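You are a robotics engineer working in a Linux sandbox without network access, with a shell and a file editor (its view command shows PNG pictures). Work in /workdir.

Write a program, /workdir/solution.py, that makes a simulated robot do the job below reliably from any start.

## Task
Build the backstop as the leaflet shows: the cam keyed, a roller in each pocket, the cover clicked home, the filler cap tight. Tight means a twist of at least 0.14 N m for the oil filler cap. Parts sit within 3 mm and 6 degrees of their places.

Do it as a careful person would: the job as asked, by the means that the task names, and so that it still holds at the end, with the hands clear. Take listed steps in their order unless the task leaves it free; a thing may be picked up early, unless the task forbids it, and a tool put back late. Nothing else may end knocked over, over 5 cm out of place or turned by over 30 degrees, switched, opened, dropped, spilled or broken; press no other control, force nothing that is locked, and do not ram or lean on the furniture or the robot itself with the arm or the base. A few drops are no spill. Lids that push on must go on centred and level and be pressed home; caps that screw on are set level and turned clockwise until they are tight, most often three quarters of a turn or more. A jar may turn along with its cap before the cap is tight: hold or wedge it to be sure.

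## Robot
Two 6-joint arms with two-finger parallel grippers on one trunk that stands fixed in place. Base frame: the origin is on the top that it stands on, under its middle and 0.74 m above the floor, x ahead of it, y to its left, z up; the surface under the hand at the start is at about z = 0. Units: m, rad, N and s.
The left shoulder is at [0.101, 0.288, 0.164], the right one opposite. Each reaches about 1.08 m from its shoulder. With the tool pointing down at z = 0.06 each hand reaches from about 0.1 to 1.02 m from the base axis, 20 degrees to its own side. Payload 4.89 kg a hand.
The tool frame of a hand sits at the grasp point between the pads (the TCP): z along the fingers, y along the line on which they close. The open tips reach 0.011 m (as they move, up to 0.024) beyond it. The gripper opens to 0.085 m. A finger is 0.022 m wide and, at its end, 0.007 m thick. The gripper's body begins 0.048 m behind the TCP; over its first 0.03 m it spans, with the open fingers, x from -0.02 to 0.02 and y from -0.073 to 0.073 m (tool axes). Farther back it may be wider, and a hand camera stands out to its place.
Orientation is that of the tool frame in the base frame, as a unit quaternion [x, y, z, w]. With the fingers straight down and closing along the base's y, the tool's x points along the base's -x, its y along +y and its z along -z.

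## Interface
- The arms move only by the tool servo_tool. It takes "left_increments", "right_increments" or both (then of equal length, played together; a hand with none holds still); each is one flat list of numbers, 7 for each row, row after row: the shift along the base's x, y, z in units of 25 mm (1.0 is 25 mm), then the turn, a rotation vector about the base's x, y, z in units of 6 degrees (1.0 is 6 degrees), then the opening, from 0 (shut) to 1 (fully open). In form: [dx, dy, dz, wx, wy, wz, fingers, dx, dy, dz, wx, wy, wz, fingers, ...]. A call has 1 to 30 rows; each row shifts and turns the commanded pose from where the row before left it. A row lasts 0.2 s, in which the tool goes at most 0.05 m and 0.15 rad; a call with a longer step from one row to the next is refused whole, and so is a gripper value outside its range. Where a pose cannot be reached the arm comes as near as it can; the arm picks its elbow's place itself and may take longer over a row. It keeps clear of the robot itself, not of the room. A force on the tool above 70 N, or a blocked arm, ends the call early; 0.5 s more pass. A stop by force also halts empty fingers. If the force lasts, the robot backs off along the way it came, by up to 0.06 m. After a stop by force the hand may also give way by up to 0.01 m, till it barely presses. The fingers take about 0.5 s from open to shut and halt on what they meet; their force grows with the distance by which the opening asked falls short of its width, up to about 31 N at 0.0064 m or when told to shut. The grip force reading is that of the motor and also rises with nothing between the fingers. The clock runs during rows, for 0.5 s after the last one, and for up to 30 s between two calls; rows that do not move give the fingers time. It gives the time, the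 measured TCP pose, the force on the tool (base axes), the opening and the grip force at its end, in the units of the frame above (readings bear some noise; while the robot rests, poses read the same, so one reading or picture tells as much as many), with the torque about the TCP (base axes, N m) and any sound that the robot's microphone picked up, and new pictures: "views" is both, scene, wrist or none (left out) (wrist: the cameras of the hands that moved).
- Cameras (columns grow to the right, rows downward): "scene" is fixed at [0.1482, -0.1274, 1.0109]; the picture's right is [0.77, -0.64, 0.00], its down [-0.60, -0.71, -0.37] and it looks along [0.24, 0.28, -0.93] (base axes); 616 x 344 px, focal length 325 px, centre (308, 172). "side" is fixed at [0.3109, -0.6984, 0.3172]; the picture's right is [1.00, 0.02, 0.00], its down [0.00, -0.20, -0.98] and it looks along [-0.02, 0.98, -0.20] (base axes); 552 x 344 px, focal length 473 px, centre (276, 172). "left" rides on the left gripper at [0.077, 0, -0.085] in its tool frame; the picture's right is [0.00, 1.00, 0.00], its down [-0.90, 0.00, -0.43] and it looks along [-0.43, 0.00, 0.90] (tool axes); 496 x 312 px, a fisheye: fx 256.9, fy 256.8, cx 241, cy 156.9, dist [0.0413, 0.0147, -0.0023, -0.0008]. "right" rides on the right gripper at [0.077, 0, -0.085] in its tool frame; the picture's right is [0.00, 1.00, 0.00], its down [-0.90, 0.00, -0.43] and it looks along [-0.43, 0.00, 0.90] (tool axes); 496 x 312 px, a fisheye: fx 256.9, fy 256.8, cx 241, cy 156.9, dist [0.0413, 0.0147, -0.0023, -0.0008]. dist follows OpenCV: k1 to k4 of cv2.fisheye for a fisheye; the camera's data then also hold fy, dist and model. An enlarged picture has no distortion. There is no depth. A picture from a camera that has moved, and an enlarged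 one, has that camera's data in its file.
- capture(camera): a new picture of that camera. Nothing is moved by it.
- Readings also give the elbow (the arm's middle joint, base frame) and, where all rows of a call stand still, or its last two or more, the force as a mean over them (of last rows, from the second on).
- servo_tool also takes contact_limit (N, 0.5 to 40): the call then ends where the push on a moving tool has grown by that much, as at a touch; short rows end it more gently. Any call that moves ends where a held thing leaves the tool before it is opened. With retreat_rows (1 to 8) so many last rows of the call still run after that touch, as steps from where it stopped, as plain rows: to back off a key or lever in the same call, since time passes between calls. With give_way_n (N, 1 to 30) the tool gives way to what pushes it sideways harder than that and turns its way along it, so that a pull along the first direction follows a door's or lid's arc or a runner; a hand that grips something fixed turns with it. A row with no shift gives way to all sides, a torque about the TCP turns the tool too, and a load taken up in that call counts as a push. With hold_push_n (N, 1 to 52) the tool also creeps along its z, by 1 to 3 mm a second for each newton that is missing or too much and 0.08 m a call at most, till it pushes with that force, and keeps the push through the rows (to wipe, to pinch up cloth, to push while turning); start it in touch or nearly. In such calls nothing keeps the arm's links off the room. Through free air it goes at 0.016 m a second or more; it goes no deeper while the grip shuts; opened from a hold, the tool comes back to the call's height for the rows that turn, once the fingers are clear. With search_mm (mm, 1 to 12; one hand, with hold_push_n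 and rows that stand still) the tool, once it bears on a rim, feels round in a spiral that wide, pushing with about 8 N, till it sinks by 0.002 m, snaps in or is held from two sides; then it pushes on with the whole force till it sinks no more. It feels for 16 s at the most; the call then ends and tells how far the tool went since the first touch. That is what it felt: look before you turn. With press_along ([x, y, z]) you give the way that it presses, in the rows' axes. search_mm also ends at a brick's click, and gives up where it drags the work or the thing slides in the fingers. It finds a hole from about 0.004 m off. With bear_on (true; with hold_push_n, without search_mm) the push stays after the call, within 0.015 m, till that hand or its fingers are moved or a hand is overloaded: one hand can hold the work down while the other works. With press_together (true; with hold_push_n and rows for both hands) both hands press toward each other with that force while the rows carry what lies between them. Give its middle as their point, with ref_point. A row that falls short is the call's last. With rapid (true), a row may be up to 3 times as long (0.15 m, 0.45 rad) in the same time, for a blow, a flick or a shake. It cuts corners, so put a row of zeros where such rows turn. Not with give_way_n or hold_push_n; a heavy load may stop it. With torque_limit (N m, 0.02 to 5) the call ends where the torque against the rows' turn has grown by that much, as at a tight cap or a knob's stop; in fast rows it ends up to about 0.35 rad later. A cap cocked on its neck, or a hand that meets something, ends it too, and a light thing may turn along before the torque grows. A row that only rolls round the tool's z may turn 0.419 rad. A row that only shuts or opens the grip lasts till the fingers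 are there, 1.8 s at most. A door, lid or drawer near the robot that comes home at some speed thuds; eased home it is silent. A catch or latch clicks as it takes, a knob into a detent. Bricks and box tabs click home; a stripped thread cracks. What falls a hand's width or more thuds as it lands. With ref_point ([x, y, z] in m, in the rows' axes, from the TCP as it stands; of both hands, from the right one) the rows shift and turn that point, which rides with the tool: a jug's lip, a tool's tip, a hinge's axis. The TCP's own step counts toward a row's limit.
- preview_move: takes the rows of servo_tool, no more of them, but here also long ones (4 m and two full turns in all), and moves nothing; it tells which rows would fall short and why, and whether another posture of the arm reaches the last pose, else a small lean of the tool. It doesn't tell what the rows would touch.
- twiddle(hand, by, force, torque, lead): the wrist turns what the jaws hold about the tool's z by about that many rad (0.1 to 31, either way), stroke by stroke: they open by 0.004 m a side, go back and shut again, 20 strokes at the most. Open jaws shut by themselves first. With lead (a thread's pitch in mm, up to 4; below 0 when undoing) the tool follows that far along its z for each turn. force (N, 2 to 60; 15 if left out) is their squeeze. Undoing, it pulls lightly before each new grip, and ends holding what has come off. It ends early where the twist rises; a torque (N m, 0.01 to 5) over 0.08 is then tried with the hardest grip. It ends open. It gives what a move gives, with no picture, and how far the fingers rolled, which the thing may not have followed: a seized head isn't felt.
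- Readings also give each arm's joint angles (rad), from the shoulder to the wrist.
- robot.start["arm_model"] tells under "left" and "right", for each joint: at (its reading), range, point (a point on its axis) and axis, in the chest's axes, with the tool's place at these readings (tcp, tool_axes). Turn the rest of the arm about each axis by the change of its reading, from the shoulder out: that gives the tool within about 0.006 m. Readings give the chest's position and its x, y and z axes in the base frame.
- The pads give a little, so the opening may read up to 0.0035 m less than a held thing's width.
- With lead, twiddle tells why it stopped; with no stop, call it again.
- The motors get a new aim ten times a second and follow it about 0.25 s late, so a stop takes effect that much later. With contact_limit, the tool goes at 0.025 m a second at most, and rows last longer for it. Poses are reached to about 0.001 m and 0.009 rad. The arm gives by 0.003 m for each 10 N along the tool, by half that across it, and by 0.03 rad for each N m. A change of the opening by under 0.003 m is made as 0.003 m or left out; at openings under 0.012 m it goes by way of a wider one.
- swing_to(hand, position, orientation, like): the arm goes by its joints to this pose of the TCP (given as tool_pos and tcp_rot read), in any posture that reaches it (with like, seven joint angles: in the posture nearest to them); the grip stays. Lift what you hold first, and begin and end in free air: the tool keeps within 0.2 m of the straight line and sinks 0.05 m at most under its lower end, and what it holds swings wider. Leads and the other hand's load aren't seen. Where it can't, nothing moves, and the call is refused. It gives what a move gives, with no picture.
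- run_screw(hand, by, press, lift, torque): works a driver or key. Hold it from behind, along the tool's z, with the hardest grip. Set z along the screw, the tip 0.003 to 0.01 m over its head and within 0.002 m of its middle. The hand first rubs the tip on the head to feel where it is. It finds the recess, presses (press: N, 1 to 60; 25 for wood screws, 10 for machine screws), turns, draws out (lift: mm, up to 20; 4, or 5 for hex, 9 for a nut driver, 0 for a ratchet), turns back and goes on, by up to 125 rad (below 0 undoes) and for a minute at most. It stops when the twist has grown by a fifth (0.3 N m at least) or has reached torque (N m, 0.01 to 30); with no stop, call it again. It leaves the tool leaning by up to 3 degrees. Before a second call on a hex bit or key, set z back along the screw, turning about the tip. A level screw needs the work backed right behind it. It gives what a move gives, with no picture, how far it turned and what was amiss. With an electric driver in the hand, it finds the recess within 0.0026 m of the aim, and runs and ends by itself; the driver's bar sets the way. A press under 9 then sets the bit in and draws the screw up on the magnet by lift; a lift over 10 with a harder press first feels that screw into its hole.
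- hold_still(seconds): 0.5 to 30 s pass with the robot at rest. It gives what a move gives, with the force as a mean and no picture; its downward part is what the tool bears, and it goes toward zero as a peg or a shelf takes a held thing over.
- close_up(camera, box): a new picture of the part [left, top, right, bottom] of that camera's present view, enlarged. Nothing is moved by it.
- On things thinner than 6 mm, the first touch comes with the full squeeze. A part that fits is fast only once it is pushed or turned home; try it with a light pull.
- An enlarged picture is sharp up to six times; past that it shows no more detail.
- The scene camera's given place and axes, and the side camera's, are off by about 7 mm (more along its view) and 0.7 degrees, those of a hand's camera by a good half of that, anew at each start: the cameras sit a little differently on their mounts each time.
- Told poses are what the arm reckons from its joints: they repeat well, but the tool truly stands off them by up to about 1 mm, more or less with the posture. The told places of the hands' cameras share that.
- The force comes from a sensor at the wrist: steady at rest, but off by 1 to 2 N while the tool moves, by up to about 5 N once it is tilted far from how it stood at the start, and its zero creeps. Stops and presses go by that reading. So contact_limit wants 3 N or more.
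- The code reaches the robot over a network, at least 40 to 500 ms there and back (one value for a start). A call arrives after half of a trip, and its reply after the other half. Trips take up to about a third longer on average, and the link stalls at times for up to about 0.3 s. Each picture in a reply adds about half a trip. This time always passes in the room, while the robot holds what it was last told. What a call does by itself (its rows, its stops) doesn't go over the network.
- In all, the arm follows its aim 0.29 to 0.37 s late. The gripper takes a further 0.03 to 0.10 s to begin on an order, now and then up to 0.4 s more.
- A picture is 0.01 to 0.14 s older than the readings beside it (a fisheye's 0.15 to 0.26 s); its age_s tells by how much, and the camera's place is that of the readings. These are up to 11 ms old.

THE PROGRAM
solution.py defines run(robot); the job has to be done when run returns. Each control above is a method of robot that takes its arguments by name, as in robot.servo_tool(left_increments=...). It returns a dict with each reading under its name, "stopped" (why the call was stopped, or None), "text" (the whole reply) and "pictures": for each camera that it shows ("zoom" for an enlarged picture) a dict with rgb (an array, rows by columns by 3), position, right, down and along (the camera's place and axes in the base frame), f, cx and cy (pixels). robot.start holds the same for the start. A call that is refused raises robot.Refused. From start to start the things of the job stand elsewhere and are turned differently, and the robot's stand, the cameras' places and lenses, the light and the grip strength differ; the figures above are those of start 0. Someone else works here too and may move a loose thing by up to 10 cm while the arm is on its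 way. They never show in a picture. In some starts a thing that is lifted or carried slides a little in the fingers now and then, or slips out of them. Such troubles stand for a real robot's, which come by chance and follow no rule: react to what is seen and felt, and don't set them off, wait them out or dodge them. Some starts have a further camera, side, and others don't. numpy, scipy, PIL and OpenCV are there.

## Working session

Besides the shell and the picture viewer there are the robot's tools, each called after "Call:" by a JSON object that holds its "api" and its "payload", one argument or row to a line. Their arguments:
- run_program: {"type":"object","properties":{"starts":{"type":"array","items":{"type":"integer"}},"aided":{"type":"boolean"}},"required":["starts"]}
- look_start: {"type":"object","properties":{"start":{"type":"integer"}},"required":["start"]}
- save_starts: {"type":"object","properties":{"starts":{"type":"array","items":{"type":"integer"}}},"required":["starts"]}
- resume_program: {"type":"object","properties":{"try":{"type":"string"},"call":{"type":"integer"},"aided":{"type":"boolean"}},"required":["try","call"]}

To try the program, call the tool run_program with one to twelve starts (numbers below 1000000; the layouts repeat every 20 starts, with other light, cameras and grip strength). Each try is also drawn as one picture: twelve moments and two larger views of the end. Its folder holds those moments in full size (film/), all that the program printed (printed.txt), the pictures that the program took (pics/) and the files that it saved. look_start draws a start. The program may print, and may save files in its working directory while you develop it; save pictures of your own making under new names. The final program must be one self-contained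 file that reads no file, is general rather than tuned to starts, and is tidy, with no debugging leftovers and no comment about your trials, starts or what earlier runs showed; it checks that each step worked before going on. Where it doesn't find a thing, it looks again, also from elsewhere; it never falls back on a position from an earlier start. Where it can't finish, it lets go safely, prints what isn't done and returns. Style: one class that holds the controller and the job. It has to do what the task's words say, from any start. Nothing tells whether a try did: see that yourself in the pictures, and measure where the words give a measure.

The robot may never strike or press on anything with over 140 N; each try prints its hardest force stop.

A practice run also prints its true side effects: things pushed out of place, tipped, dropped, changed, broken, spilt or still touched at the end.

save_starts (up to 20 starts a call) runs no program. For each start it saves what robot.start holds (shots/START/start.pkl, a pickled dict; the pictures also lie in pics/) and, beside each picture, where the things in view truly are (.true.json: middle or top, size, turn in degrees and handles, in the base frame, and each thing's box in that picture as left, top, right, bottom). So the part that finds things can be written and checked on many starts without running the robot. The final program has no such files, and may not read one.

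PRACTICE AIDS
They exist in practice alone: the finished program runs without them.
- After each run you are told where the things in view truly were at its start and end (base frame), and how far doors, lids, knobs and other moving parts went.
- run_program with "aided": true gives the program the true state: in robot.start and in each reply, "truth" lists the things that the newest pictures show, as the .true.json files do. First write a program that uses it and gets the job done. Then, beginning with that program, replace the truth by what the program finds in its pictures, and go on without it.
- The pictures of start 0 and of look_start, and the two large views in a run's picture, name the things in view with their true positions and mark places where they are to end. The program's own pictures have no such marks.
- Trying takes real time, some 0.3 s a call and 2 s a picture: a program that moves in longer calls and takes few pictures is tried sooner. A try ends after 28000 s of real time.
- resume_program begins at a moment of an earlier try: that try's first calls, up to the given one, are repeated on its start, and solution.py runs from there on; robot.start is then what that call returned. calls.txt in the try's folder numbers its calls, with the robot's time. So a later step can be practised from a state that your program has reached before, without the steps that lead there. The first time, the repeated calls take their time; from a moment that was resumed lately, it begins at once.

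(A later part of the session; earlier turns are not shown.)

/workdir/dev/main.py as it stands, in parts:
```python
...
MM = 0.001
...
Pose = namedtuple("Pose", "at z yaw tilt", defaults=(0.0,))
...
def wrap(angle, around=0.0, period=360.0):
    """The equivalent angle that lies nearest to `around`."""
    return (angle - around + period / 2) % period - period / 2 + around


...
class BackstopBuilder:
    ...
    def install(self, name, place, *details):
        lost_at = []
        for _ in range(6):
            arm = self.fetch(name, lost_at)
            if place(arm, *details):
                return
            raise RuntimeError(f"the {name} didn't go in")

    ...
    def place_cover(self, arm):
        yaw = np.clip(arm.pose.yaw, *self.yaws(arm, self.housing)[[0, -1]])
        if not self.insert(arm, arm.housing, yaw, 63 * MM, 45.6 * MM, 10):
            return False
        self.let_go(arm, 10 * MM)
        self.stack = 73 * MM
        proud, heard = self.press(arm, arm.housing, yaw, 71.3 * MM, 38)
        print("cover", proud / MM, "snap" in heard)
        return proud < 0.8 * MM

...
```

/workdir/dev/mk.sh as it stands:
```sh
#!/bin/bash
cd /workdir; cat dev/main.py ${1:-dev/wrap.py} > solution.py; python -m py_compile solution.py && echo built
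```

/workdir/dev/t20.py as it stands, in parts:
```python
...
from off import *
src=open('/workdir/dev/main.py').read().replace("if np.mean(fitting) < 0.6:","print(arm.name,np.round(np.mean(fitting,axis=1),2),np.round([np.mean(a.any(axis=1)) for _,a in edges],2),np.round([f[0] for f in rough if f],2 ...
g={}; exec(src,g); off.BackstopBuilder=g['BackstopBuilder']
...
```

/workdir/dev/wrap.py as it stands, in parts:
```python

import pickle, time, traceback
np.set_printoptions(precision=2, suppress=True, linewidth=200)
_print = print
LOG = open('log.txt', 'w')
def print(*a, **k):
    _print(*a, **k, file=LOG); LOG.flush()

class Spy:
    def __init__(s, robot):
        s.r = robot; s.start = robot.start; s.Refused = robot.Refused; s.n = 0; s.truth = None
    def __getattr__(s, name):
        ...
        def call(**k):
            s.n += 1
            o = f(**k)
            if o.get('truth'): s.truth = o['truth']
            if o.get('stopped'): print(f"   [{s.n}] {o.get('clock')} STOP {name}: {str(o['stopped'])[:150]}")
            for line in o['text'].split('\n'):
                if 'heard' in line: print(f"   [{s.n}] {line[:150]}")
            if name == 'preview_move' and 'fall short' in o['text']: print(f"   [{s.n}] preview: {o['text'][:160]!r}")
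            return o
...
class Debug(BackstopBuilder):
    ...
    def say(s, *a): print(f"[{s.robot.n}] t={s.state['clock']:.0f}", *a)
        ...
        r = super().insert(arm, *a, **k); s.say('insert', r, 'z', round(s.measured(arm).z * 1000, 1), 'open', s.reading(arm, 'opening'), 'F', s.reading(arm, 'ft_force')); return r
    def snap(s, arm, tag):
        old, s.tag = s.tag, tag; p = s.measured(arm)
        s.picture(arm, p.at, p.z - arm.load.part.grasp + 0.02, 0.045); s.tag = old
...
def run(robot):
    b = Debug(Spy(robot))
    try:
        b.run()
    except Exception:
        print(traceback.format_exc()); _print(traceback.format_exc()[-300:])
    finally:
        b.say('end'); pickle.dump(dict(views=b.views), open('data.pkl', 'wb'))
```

View /workdir/runs/018_start0/film.png

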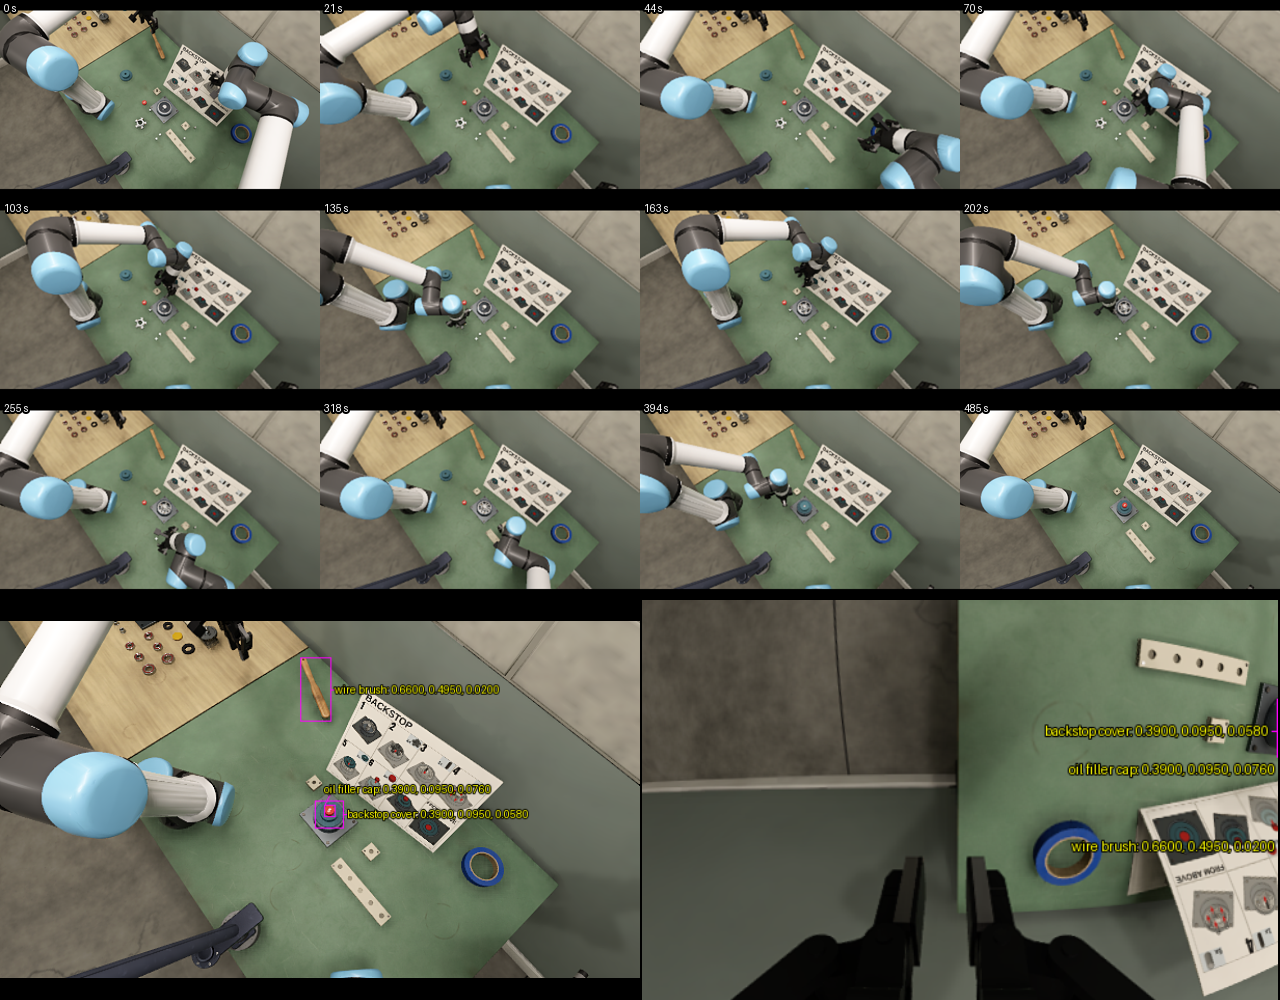

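```bash
cd /workdir; ls runs/018_start0 | head; sed -n '255,322p' runs/018_start0/calls.txt | cut -c1-250
```

```text
calls.txt
data.pkl
film
film.png
log.txt
pics
printed.txt
solution.py
255 348.3 s preview_move
256 350.6 s servo_tool
257 351.6 s hold_still
258 353.9 s servo_tool
259 355.6 s servo_tool
260 355.7 s close_up
261 357.2 s servo_tool
262 361.8 s servo_tool
263 362.9 s hold_still
264 364.0 s hold_still
265 364.1 s close_up
266 365.0 s servo_tool
267 367.0 s servo_tool
268 368.0 s servo_tool
269 368.9 s servo_tool
270 370.8 s servo_tool
271 371.9 s servo_tool
272 372.8 s servo_tool
273 374.5 s servo_tool
274 375.6 s servo_tool
275 377.0 s servo_tool
276 378.3 s servo_tool
277 380.0 s servo_tool
278 381.1 s hold_still
279 383.8 s servo_tool
280 385.1 s servo_tool
281 386.4 s servo_tool
282 386.5 s preview_move
283 388.8 s servo_tool
284 389.8 s hold_still
285 390.9 s hold_still
286 391.0 s close_up
287 391.2 s preview_move
288 394.1 s servo_tool
289 395.1 s hold_still
290 397.4 s servo_tool
291 398.5 s servo_tool
292 398.6 s close_up
293 400.1 s servo_tool
294 406.0 s servo_tool
295 407.0 s hold_still
296 407.1 s close_up
297 408.0 s servo_tool
298 409.6 s servo_tool
299 410.7 s servo_tool
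300 411.5 s servo_tool
301 418.2 s servo_tool
302 421.1 s servo_tool
303 422.6 s servo_tool
304 423.5 s servo_tool
305 426.8 s servo_tool
306 427.9 s servo_tool
307 434.5 s servo_tool
308 437.4 s servo_tool
309 438.5 s servo_tool
310 439.3 s servo_tool
311 442.6 s servo_tool
312 443.7 s servo_tool
313 451.2 s servo_tool
314 455.2 s servo_tool
315 456.3 s servo_tool
316 457.2 s servo_tool
317 460.5 s servo_tool
318 461.6 s servo_tool
319 467.4 s servo_tool
320 468.6 s servo_tool
321 469.9 s servo_tool
322 471.2 s servo_tool
```

```bash
cd /workdir; python - <<'E'
s=open('dev/wrap.py').read()
s=s.replace("            if o.get('truth')","""            if name not in ('preview_move', 'close_up'):
                for h in ('left', 'right'):
                    if h + '_increments' in k or (name != 'servo_tool' and h == s.last):
                        s.last = h; a = [x for x in s.b.arms if x.name == h][0]
                        rot = (Rotation.from_quat(o[h + '_tcp_rot']) * a.aim[1].inv()).as_rotvec(degrees=True)
                        _print(s.n, f"{o['clock']:.1f}", name[:5], h[0], len(k.get(h + '_increments', [])) // 7, {x: y for x, y in k.items() if 'incr' not in x}, 'aim', a.aim[0] * 1000, round(a.pose.yaw, 1), round(a.pose.tilt, 1),
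                               'err', (np.array(o[h + '_tool_pos']) - a.aim[0]) * 1000, rot, 'F', o[h + '_ft_force'], 'T', o[h + '_torque'], 'o', o[h + '_opening'], 'STOP' if o['stopped'] else '', file=TRACE); TRACE.flush()
            if o.get('truth')""").replace("s.truth = None","s.truth = None; s.last = 'left'").replace("LOG = open('log.txt', 'w')","LOG = open('log.txt', 'w'); TRACE = open('trace.txt', 'w')")
s=s.replace("[:150]}\")\n            for line","[:90]}\")\n            for line")
s=s.replace("    def snap(s, arm, tag):","""    def install(s, name, *a):
        pickle.dump({k: v for k, v in s.__dict__.items() if k not in ('robot', 'state')}, open(f'state_{s.robot.n}.pkl', 'wb'))
        s.say('install', name); return super().install(name, *a)
    def snap(s, arm, tag):""")
s=s.replace("    b = Debug(Spy(robot))\n    try:\n        b.run()","""    spy = Spy(robot)
    if RESUME:
        b = Debug.__new__(Debug); b.robot = spy; b.state = robot.start; b.__dict__.update(pickle.loads(zlib.decompress(base64.b64decode(RESUME)))); spy.n = RESUME_N
    else:
        b = Debug(spy)
    spy.b = b
    try:
        SCRIPT(b)""").replace("import pickle, time, traceback","import pickle, time, traceback, zlib, base64\nRESUME = None\ndef SCRIPT(b): b.run()")
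open('dev/wrap.py','w').write(s)
E
cat > dev/res.py <<'E'
"""res.py run call 'code' : build solution.py that resumes from the state saved at that call"""
import sys,zlib,base64,textwrap
run,n,code=sys.argv[1:4]
blob=base64.b64encode(zlib.compress(open(f'/workdir/runs/{run}/state_{n}.pkl','rb').read())).decode()
if code.endswith('.py'): code=open(code).read()
else: code='def SCRIPT(b):\n'+textwrap.indent(code,'    ')
open('/workdir/solution.py','w').write(open('/workdir/dev/main.py').read()+open('/workdir/dev/wrap.py').read()+f'\nRESUME={blob!r}\nRESUME_N={n}\n'+code+'\n')
print('built',len(blob))
E
python - <<'E'
s=open('/workdir/dev/main.py').read()
s=s.replace("return proud < 0.8 * MM","return proud < 1.3 * MM")
open('/workdir/dev/main.py','w').write(s)
E
dev/mk.sh
```

```text
built
```

Call:
{"api": "run_program", "payload": {
  "starts": [1,22,43,64,85,107],
  "aided": true
}}

```text
start 1: the program ran to its end; ended at 137 s after 82 calls; force stops 0; side effects: none; picture: runs/019_start1/film.png
truly, at the start (base frame, m): star cam middle [0.223, 0.202, 0.017], turned 146.0 degrees; black shaft key middle [0.38, 0.215, 0.022], turned -90.0 degrees; clutch roller middle [0.303, 0.25, 0.013], turned -51.0 degrees; clutch roller middle [0.202, 0.071, 0.013], turned -19.0 degrees; clutch roller middle [0.335, 0.211, 0.013], turned -87.0 degrees; clutch roller middle [0.357, -0.121, 0.013], turned -40.0 degrees; clutch roller middle [0.333, -0.03, 0.013], turned -108.0 degrees; backstop cover middle [0.354, 0.375, 0.014], turned -110.0 degrees; oil filler cap middle [0.307, -0.289, 0.012], turned 33.0 degrees; backstop leaflet middle [0.586, 0.066, 0.133], turned -90.0 degrees; wire brush middle [0.61, 0.495, 0.02], turned -110.0 degrees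; masking tape middle [0.59, -0.305, 0.013], turned -90.0 degrees
truly, at the end (base frame, m): star cam middle [0.223, 0.202, 0.017], turned 146.0 degrees; black shaft key middle [0.38, 0.215, 0.022], turned -90.0 degrees; clutch roller middle [0.303, 0.25, 0.013], turned -51.0 degrees; clutch roller middle [0.202, 0.071, 0.013], turned -19.0 degrees; clutch roller middle [0.335, 0.211, 0.013], turned -87.0 degrees; clutch roller middle [0.357, -0.121, 0.013], turned -40.0 degrees; clutch roller middle [0.333, -0.03, 0.013], turned -108.0 degrees; backstop cover middle [0.354, 0.375, 0.014], turned -110.0 degrees; oil filler cap middle [0.307, -0.289, 0.012], turned 33.0 degrees; backstop leaflet middle [0.586, 0.066, 0.133], turned -90.0 degrees; masking tape middle [0.59, -0.305, 0.013], turned -90.0 degrees
ms() if k not in ('robot', 'state')}, open(f'state_{s.robot.n}.pkl', 'wb'))
    ~~~~~~~~~~~^^^^^^^^^^^^^^^^^^^^^^^^^^^^^^^^^^^^^^^^^^^^^^^^^^^^^^^^^^^^^^^^^^^^^^^^^^^^^^^^^^^^^^^^^^^^^^^^^^^^^^^^^^^^
_pickle.PicklingError: Can't pickle <class '<run_path>.Pose'>: import of module '<run_path>' failed

start 22: the program ran to its end; ended at 139 s after 82 calls; force stops 0; side effects: none; picture: runs/019_start22/film.png
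truly, at the start (base frame, m): star cam middle [0.33, 0.43, 0.017], turned -171.0 degrees; black shaft key middle [0.38, 0.165, 0.022], turned -90.0 degrees; clutch roller middle [0.266, 0.26, 0.013], turned -130.0 degrees; clutch roller middle [0.467, 0.112, 0.013], turned 139.0 degrees; clutch roller middle [0.401, -0.059, 0.013], turned -40.0 degrees; clutch roller middle [0.15, 0.014, 0.013], turned -49.0 degrees; clutch roller middle [0.045, -0.142, 0.013], turned -143.0 degrees; backstop cover middle [0.377, 0.263, 0.014], turned -64.0 degrees; oil filler cap middle [0.373, -0.174, 0.012], turned 54.0 degrees; wire brush middle [0.61, 0.445, 0.02], turned -110.0 degrees; backstop leaflet middle [0.599, 0.03, 0.133], turned -87.0 degrees; masking tape middle [0.59, -0.355, 0.013], turned -90.0 degrees
truly, at the end (base frame, m): star cam middle [0.33, 0.43, 0.017], turned -171.0 degrees; black shaft key middle [0.38, 0.165, 0.022], turned -90.0 degrees; clutch roller middle [0.266, 0.26, 0.013], turned -130.0 degrees; clutch roller middle [0.467, 0.112, 0.013], turned 139.0 degrees; clutch roller middle [0.401, -0.059, 0.013], turned -40.0 degrees; clutch roller middle [0.15, 0.014, 0.013], turned -49.0 degrees; clutch roller middle [0.045, -0.142, 0.013], turned -143.0 degrees; backstop cover middle [0.377, 0.263, 0.014], turned -64.0 degrees; oil filler cap middle [0.373, -0.174, 0.012], turned 54.0 degrees; backstop leaflet middle [0.599, 0.03, 0.133], turned -87.0 degrees; masking tape middle [0.59, -0.355, 0.013], turned -90.0 degrees
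ms() if k not in ('robot', 'state')}, open(f'state_{s.robot.n}.pkl', 'wb'))
    ~~~~~~~~~~~^^^^^^^^^^^^^^^^^^^^^^^^^^^^^^^^^^^^^^^^^^^^^^^^^^^^^^^^^^^^^^^^^^^^^^^^^^^^^^^^^^^^^^^^^^^^^^^^^^^^^^^^^^^^
_pickle.PicklingError: Can't pickle <class '<run_path>.Pose'>: import of module '<run_path>' failed

start 43: the program ran to its end; ended at 135 s after 83 calls; force stops 0; side effects: none; picture: runs/019_start43/film.png
truly, at the start (base frame, m): star cam middle [0.223, 0.086, 0.017], turned -95.0 degrees; black shaft key middle [0.43, 0.215, 0.022], turned -90.0 degrees; clutch roller middle [0.525, 0.065, 0.013], turned 70.0 degrees; clutch roller middle [0.463, 0.024, 0.013], turned -137.0 degrees; clutch roller middle [0.496, -0.091, 0.013], turned 13.0 degrees; clutch roller middle [0.489, 0.064, 0.013], turned -159.0 degrees; clutch roller middle [0.171, -0.095, 0.013], turned 157.0 degrees; backstop cover middle [0.48, 0.383, 0.014], turned -8.0 degrees; oil filler cap middle [0.229, -0.064, 0.012], turned 175.0 degrees; backstop leaflet middle [0.656, 0.03, 0.133], turned -88.0 degrees; masking tape middle [0.64, -0.305, 0.013], turned -90.0 degrees; wire brush middle [0.66, 0.495, 0.02], turned -110.0 degrees
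truly, at the end (base frame, m): star cam middle [0.223, 0.086, 0.017], turned -95.0 degrees; black shaft key middle [0.43, 0.215, 0.022], turned -90.0 degrees; clutch roller middle [0.525, 0.065, 0.013], turned 70.0 degrees; clutch roller middle [0.463, 0.024, 0.013], turned -137.0 degrees; clutch roller middle [0.496, -0.091, 0.013], turned 13.0 degrees; clutch roller middle [0.489, 0.064, 0.013], turned -159.0 degrees; clutch roller middle [0.171, -0.095, 0.013], turned 157.0 degrees; backstop cover middle [0.48, 0.383, 0.014], turned -8.0 degrees; oil filler cap middle [0.229, -0.064, 0.012], turned 175.0 degrees; backstop leaflet middle [0.656, 0.03, 0.133], turned -88.0 degrees
ms() if k not in ('robot', 'state')}, open(f'state_{s.robot.n}.pkl', 'wb'))
    ~~~~~~~~~~~^^^^^^^^^^^^^^^^^^^^^^^^^^^^^^^^^^^^^^^^^^^^^^^^^^^^^^^^^^^^^^^^^^^^^^^^^^^^^^^^^^^^^^^^^^^^^^^^^^^^^^^^^^^^
_pickle.PicklingError: Can't pickle <class '<run_path>.Pose'>: import of module '<run_path>' failed

start 64: the program ran to its end; ended at 155 s after 82 calls; force stops 0; side effects: none; picture: runs/019_start64/film.png
truly, at the start (base frame, m): star cam middle [0.239, 0.173, 0.017], turned -65.0 degrees; black shaft key middle [0.43, 0.215, 0.022], turned -90.0 degrees; clutch roller middle [0.24, 0.027, 0.013], turned 75.0 degrees; clutch roller middle [0.368, 0.223, 0.013], turned -61.0 degrees; clutch roller middle [0.294, -0.066, 0.013], turned -34.0 degrees; clutch roller middle [0.464, -0.238, 0.013], turned 34.0 degrees; clutch roller middle [0.404, -0.015, 0.013], turned -174.0 degrees; backstop cover middle [0.271, 0.412, 0.014], turned 88.0 degrees; oil filler cap middle [0.42, -0.185, 0.012], turned -62.0 degrees; backstop leaflet middle [0.584, 0.085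, 0.133], turned -88.0 degrees; masking tape middle [0.64, -0.305, 0.013], turned -90.0 degrees; wire brush middle [0.66, 0.495, 0.02], turned -110.0 degrees
truly, at the end (base frame, m): star cam middle [0.239, 0.173, 0.017], turned -65.0 degrees; black shaft key middle [0.43, 0.215, 0.022], turned -90.0 degrees; clutch roller middle [0.24, 0.027, 0.013], turned 75.0 degrees; clutch roller middle [0.368, 0.223, 0.013], turned -61.0 degrees; clutch roller middle [0.294, -0.066, 0.013], turned -34.0 degrees; clutch roller middle [0.464, -0.238, 0.013], turned 34.0 degrees; clutch roller middle [0.404, -0.015, 0.013], turned -174.0 degrees; backstop cover middle [0.271, 0.412, 0.014], turned 88.0 degrees; oil filler cap middle [0.42, -0.185, 0.012], turned -62.0 degrees; backstop leaflet middle [0.584, 0.085, 0.133], turned -88.0 degrees
ms() if k not in ('robot', 'state')}, open(f'state_{s.robot.n}.pkl', 'wb'))
    ~~~~~~~~~~~^^^^^^^^^^^^^^^^^^^^^^^^^^^^^^^^^^^^^^^^^^^^^^^^^^^^^^^^^^^^^^^^^^^^^^^^^^^^^^^^^^^^^^^^^^^^^^^^^^^^^^^^^^^^
_pickle.PicklingError: Can't pickle <class '<run_path>.Pose'>: import of module '<run_path>' failed

start 85: the program ran to its end; ended at 129 s after 82 calls; force stops 0; side effects: none; picture: runs/019_start85/film.png
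truly, at the start (base frame, m): star cam middle [0.233, 0.162, 0.017], turned 81.0 degrees; black shaft key middle [0.43, 0.215, 0.022], turned -90.0 degrees; clutch roller middle [0.525, 0.0, 0.013], turned -102.0 degrees; clutch roller middle [0.526, 0.049, 0.013], turned 119.0 degrees; clutch roller middle [0.153, -0.218, 0.013], turned -131.0 degrees; clutch roller middle [0.347, -0.043, 0.013], turned -43.0 degrees; clutch roller middle [0.4, -0.006, 0.013], turned -7.0 degrees; backstop cover middle [0.352, 0.3, 0.014], turned 147.0 degrees; oil filler cap middle [0.226, 0.035, 0.012], turned 29.0 degrees; masking tape middle [0.64, -0.305, 0.013], turned -90.0 degrees; backstop leaflet middle [0.662, 0.135, 0.133], turned -90.0 degrees; wire brush middle [0.66, 0.495, 0.02], turned -110.0 degrees
truly, at the end (base frame, m): star cam middle [0.233, 0.162, 0.017], turned 81.0 degrees; black shaft key middle [0.43, 0.215, 0.022], turned -90.0 degrees; clutch roller middle [0.525, 0.0, 0.013], turned -102.0 degrees; clutch roller middle [0.526, 0.049, 0.013], turned 119.0 degrees; clutch roller middle [0.153, -0.218, 0.013], turned -131.0 degrees; clutch roller middle [0.347, -0.043, 0.013], turned -43.0 degrees; clutch roller middle [0.4, -0.006, 0.013], turned -7.0 degrees; backstop cover middle [0.352, 0.3, 0.014], turned 147.0 degrees; oil filler cap middle [0.226, 0.035, 0.012], turned 29.0 degrees; backstop leaflet middle [0.662, 0.135, 0.133], turned -90.0 degrees
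ms() if k not in ('robot', 'state')}, open(f'state_{s.robot.n}.pkl', 'wb'))
    ~~~~~~~~~~~^^^^^^^^^^^^^^^^^^^^^^^^^^^^^^^^^^^^^^^^^^^^^^^^^^^^^^^^^^^^^^^^^^^^^^^^^^^^^^^^^^^^^^^^^^^^^^^^^^^^^^^^^^^^
_pickle.PicklingError: Can't pickle <class '<run_path>.Pose'>: import of module '<run_path>' failed

start 107: the program ran to its end; ended at 123 s after 83 calls; force stops 0; side effects: none; picture: runs/019_start107/film.png
truly, at the start (base frame, m): star cam middle [0.075, 0.119, 0.017], turned -58.0 degrees; black shaft key middle [0.33, 0.165, 0.022], turned -90.0 degrees; clutch roller middle [0.369, 0.213, 0.013], turned 39.0 degrees; clutch roller middle [0.383, -0.145, 0.013], turned 48.0 degrees; clutch roller middle [0.142, -0.293, 0.013], turned -54.0 degrees; clutch roller middle [0.244, -0.374, 0.013], turned 94.0 degrees; backstop cover middle [0.398, 0.365, 0.014], turned 122.0 degrees; oil filler cap middle [0.333, -0.057, 0.012], turned 103.0 degrees; backstop leaflet middle [0.532, 0.021, 0.133], turned -90.0 degrees; masking tape middle [0.54, -0.355, 0.013], turned -90.0 degrees; wire brush middle [0.56, 0.445, 0.02], turned -110.0 degrees
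truly, at the end (base frame, m): star cam middle [0.075, 0.119, 0.017], turned -58.0 degrees; black shaft key middle [0.33, 0.165, 0.022], turned -90.0 degrees; clutch roller middle [0.369, 0.213, 0.013], turned 39.0 degrees; clutch roller middle [0.383, -0.145, 0.013], turned 48.0 degrees; clutch roller middle [0.142, -0.293, 0.013], turned -54.0 degrees; clutch roller middle [0.244, -0.374, 0.013], turned 94.0 degrees; backstop cover middle [0.398, 0.365, 0.014], turned 122.0 degrees; oil filler cap middle [0.333, -0.057, 0.012], turned 103.0 degrees; backstop leaflet middle [0.532, 0.021, 0.133], turned -90.0 degrees; masking tape middle [0.54, -0.355, 0.013], turned -90.0 degrees
ms() if k not in ('robot', 'state')}, open(f'state_{s.robot.n}.pkl', 'wb'))
    ~~~~~~~~~~~^^^^^^^^^^^^^^^^^^^^^^^^^^^^^^^^^^^^^^^^^^^^^^^^^^^^^^^^^^^^^^^^^^^^^^^^^^^^^^^^^^^^^^^^^^^^^^^^^^^^^^^^^^^^
_pickle.PicklingError: Can't pickle <class '<run_path>.Pose'>: import of module '<run_path>' failed
```

```bash
cd /workdir; python - <<'E'
s=open('dev/wrap.py').read()
s=s.replace("""        pickle.dump({k: v for k, v in s.__dict__.items() if k not in ('robot', 'state')}, open(f'state_{s.robot.n}.pkl', 'wb'))
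""","""        s.checkpoint()
""").replace("    def snap(s, arm, tag):","""    def checkpoint(s):
        d = {k: v for k, v in s.__dict__.items() if k not in ('robot', 'state')}
        d['arms'] = [SimpleNamespace(**dict(vars(a), pose=tuple(a.pose), lens=dict(a.lens, rgb=np.zeros_like(a.lens['rgb'])))) for a in s.arms]
        try: pickle.dump(d, open(f'state_{s.robot.n}.pkl', 'wb'))
        except Exception as e: print('no checkpoint', e)
    def snap(s, arm, tag):""").replace("spy.n = RESUME_N","spy.n = RESUME_N\n        for a in b.arms: a.pose = Pose(*a.pose)")
open('dev/wrap.py','w').write(s)
E
dev/mk.sh; for d in runs/019_*; do grep -E 'calib|keyway|preview' $d/log.txt | cut -c1-90; done; sed -n 1,12p runs/019_start1/trace.txt
```

```text
built
[59] t=92 calib right [ 2.24 -2.54 -7.6   7.49 -4.85  0.98] (340.2,95.0) 0.39
[82] t=137 calib left [-0.46 -1.61  0.75  9.08 -3.58  0.61] (340.2,95.0) 0.18
[82] t=137 keyway 179.81 [('cover', '(353.0,376.0)', 0.88), ('key', '(380.0,216.0)', 0.88)
[59] t=82 calib right [ 1.03  2.37  7.4   4.06 -9.64 -2.95] (290.2,44.9) 0.55
[83] t=123 calib left [ 2.72 -2.09  0.65  1.16  2.82  8.06] (290.3,45.2) 0.39
[83] t=123 keyway 179.95 [('cover', '(399.0,366.0)', 0.9), ('roller', '(369.0,214.0)', 0.9
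[59] t=94 calib right [ -1.14  -2.48 -13.58   3.21   0.43  -7.3 ] (339.9,45.7) 0.63
[82] t=138 calib left [-2.85  0.85 -2.33 -0.3   4.43  1.83] (340.8,45.4) 0.19
[82] t=138 keyway 180.18 [('cam', '(329.0,430.0)', 0.8), ('cover', '(377.0,264.0)', 0.9), 
[60] t=91 calib right [-1.35 -2.03  0.47 -3.31 -5.04 -2.28] (389.4,94.4) 0.51
[83] t=134 calib left [-0.67 -1.78 12.35  1.01 -1.04 -5.24] (390.3,95.1) 0.45
[83] t=134 keyway 180.04 [('cover', '(480.0,384.0)', 0.92), ('key', '(430.0,216.0)', 0.9),
[59] t=105 calib right [ 2.94  1.4   0.48  0.58 -4.5   6.46] (389.9,95.4) -0.27
[82] t=155 calib left [ 0.56  2.71  2.32  5.55  3.32 -2.53] (390.1,95.3) -0.06
[82] t=155 keyway 179.88 [('cover', '(272.0,413.0)', 0.92), ('key', '(430.0,216.0)', 0.89)
[59] t=86 calib right [ 2.69  1.88 -0.35 -6.25 13.46  5.96] (390.2,95.1) -0.15
[82] t=129 calib left [-4.31  0.94  2.83  0.43 -6.81 -4.05] (390.0,95.1) 0.25
[82] t=129 keyway 180.04 [('cover', '(352.0,301.0)', 0.88), ('key', '(429.0,216.0)', 0.91)
1 1.0 servo l 1 {} aim [617.7 469.8 360. ] 0.0 0.0 err [ 0.1 -0.3 -0.3] [-0.  0. -0.] F [-0.1, -0.4, -0.3] T [0.06, -0.01, -0.01] o 0.0853 
2 2.0 servo r 1 {} aim [556.4 -73.5 360. ] -0.0 -0.1 err [-0.2 -0.2 -0.3] [0. 0. 0.] F [0.9, -0.1, -0.3] T [0.04, 0.11, -0.02] o 0.0853 
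3 4.9 servo l 10 {} aim [421.91 496.93 360.  ] 0.0 0.0 err [ 0.29 -0.03 -0.4 ] [0. 0. 0.] F [0.4, 0.1, -0.7] T [0.01, 0.05, 0.0] o 0.0853 
4 6.1 hold_ l 0 {'seconds': 0.5} aim [421.91 496.93 360.  ] 0.0 0.0 err [ 0.39 -0.03 -0.4 ] [0. 0. 0.] F [0.3, 0.0, -0.7] T [0.01, 0.05, 0.01] o 0.0853 
5 10.2 servo r 16 {} aim [ 421.91 -496.93  360.  ] 0.0 0.0 err [-0.11 -0.17  0.1 ] [0. 0. 0.] F [0.7, 0.8, -0.2] T [-0.1, 0.09, 0.0] o 0.0853 
6 11.4 hold_ r 0 {'seconds': 0.5} aim [ 421.91 -496.93  360.  ] 0.0 0.0 err [-0.01 -0.07  0.1 ] [0. 0. 0.] F [0.9, 0.8, -0.2] T [-0.1, 0.13, 0.01] o 0.0853 
8 12.7 servo l 1 {} aim [421.91 496.93 360.  ] 0.0 0.0 err [ 0.19  0.07 -0.4 ] [0. 0. 0.] F [0.6, 0.3, -0.7] T [-0.02, 0.08, 0.01] o 0.0853 
9 17.6 servo l 20 {} aim [440.54 462.93 350.14] 90.0 25.4 err [0.76 0.47 0.36] [-0.1  -0.02 -0.08] F [0.1, 0.7, -1.1] T [-0.11, -0.03, -0.01] o 0.0853 
10 18.9 hold_ l 0 {'seconds': 0.5} aim [440.54 462.93 350.14] 90.0 25.4 err [0.76 0.47 0.36] [-0.08 -0.04 -0.16] F [0.2, 0.6, -0.9] T [-0.07, -0.02, -0.02] o 0.0853 
13 20.6 servo l 1 {} aim [440.54 462.93 350.14] 90.0 25.4 err [0.76 0.47 0.46] [-0.08 -0.04 -0.16] F [0.3, 0.7, -0.7] T [-0.08, 0.0, -0.02] o 0.0853 
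14 23.8 servo l 12 {} aim [440.54 212.93 350.14] 90.0 25.4 err [0.46 0.17 0.06] [-0.08 -0.04 -0.16] F [0.1, 0.7, -0.7] T [-0.11, 0.0, -0.02] o 0.0853 
15 25.1 hold_ l 0 {'seconds': 0.5} aim [440.54 212.93 350.14] 90.0 25.4 err [0.46 0.27 0.06] [-0.08 -0.04 -0.16] F [-0.3, 0.5, -0.8] T [-0.08, -0.06, 0.0] o 0.0853 
```

Call:
{"api": "run_program", "payload": {
  "starts": [22,43,107],
  "aided": true
}}

```text
start 22: the program ran to its end; ended at 258 s after 153 calls; force stops 0; side effects: none; picture: runs/020_start22/film.png
truly, at the start (base frame, m): star cam middle [0.33, 0.43, 0.017], turned -171.0 degrees; black shaft key middle [0.38, 0.165, 0.022], turned -90.0 degrees; clutch roller middle [0.266, 0.26, 0.013], turned -130.0 degrees; clutch roller middle [0.467, 0.112, 0.013], turned 139.0 degrees; clutch roller middle [0.401, -0.059, 0.013], turned -40.0 degrees; clutch roller middle [0.15, 0.014, 0.013], turned -49.0 degrees; clutch roller middle [0.045, -0.142, 0.013], turned -143.0 degrees; backstop cover middle [0.377, 0.263, 0.014], turned -64.0 degrees; oil filler cap middle [0.373, -0.174, 0.012], turned 54.0 degrees; wire brush middle [0.61, 0.445, 0.02], turned -110.0 degrees; backstop leaflet middle [0.599, 0.03, 0.133], turned -87.0 degrees; masking tape middle [0.59, -0.355, 0.013], turned -90.0 degrees
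truly, at the end (base frame, m): star cam middle [0.339, 0.045, 0.035], turned -90.0 degrees; black shaft key middle [0.327, 0.045, 0.042], turned -90.0 degrees; clutch roller middle [0.317, 0.027, 0.032], turned -82.0 degrees; clutch roller middle [0.467, 0.112, 0.013], turned 139.0 degrees; clutch roller middle [0.401, -0.059, 0.013], turned -40.0 degrees; clutch roller middle [0.15, 0.014, 0.013], turned -49.0 degrees; clutch roller middle [0.045, -0.142, 0.013], turned -143.0 degrees; backstop cover middle [0.377, 0.263, 0.014], turned -64.0 degrees; oil filler cap middle [0.373, -0.174, 0.012], turned 54.0 degrees; backstop leaflet middle [0.599, 0.03, 0.133], turned -87.0 degrees; masking tape middle [0.59, -0.355, 0.013], turned -90.0 degrees
^^
  File "solution.py", line 966, in install
    s.say('install', name); return super().install(name, *a)
                                   ~~~~~~~~~~~~~~~^^^^^^^^^^
  File "solution.py", line 815, in install
    raise RuntimeError(f"the {name} didn't go in")
RuntimeError: the roller didn't go in

start 43: the program ran to its end; ended at 538 s after 328 calls; force stops 0; side effects: none; picture: runs/020_start43/film.png
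truly, at the start (base frame, m): star cam middle [0.223, 0.086, 0.017], turned -95.0 degrees; black shaft key middle [0.43, 0.215, 0.022], turned -90.0 degrees; clutch roller middle [0.525, 0.065, 0.013], turned 70.0 degrees; clutch roller middle [0.463, 0.024, 0.013], turned -137.0 degrees; clutch roller middle [0.496, -0.091, 0.013], turned 13.0 degrees; clutch roller middle [0.489, 0.064, 0.013], turned -159.0 degrees; clutch roller middle [0.171, -0.095, 0.013], turned 157.0 degrees; backstop cover middle [0.48, 0.383, 0.014], turned -8.0 degrees; oil filler cap middle [0.229, -0.064, 0.012], turned 175.0 degrees; backstop leaflet middle [0.656, 0.03, 0.133], turned -88.0 degrees; masking tape middle [0.64, -0.305, 0.013], turned -90.0 degrees; wire brush middle [0.66, 0.495, 0.02], turned -110.0 degrees
truly, at the end (base frame, m): star cam middle [0.389, 0.095, 0.035], turned -90.0 degrees; black shaft key middle [0.377, 0.095, 0.042], turned 1.0 degrees; clutch roller middle [0.366, 0.079, 0.031], turned 114.0 degrees; clutch roller middle [0.419, 0.094, 0.031], turned -101.0 degrees; clutch roller middle [0.4, 0.122, 0.031], turned 83.0 degrees; clutch roller middle [0.399, 0.067, 0.031], turned -83.0 degrees; clutch roller middle [0.367, 0.113, 0.031], turned -134.0 degrees; backstop cover middle [0.39, 0.095, 0.059], turned -23.0 degrees; oil filler cap middle [0.39, 0.095, 0.078], turned -171.0 degrees; wire brush middle [0.66, 0.495, 0.02], turned -110.0 degrees

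start 107: the program ran to its end; ended at 734 s after 435 calls; force stops 0; side effects: none; picture: runs/020_start107/film.png
truly, at the start (base frame, m): star cam middle [0.075, 0.119, 0.017], turned -58.0 degrees; black shaft key middle [0.33, 0.165, 0.022], turned -90.0 degrees; clutch roller middle [0.369, 0.213, 0.013], turned 39.0 degrees; clutch roller middle [0.383, -0.145, 0.013], turned 48.0 degrees; clutch roller middle [0.142, -0.293, 0.013], turned -54.0 degrees; clutch roller middle [0.244, -0.374, 0.013], turned 94.0 degrees; backstop cover middle [0.398, 0.365, 0.014], turned 122.0 degrees; oil filler cap middle [0.333, -0.057, 0.012], turned 103.0 degrees; backstop leaflet middle [0.532, 0.021, 0.133], turned -90.0 degrees; masking tape middle [0.54, -0.355, 0.013], turned -90.0 degrees; wire brush middle [0.56, 0.445, 0.02], turned -110.0 degrees
truly, at the end (base frame, m): star cam middle [0.29, 0.045, 0.035], turned -90.0 degrees; black shaft key middle [0.278, 0.045, 0.042], turned -90.0 degrees; clutch roller middle [0.266, 0.029, 0.031], turned 69.0 degrees; clutch roller middle [0.298, 0.017, 0.031], turned -16.0 degrees; clutch roller middle [0.299, 0.073, 0.031], turned 17.0 degrees; clutch roller middle [0.267, 0.063, 0.031], turned -16.0 degrees; backstop cover middle [0.29, 0.045, 0.059], turned 115.0 degrees; oil filler cap middle [0.29, 0.045, 0.078], turned -141.0 degrees; wire brush middle [0.56, 0.445, 0.02], turned -110.0 degrees; masking tape middle [0.54, -0.355, 0.013], turned -90.0 degrees
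.py", line 305, in park
    self.travel(arm, rest)
    ~~~~~~~~~~~^^^^^^^^^^^
  File "solution.py", line 271, in travel
    self.settle(arm)
    ~~~~~~~~~~~^^^^^
  File "solution.py", line 192, in settle
    raise RuntimeError(f"the {arm.name} arm fell short")
RuntimeError: the right arm fell short
```

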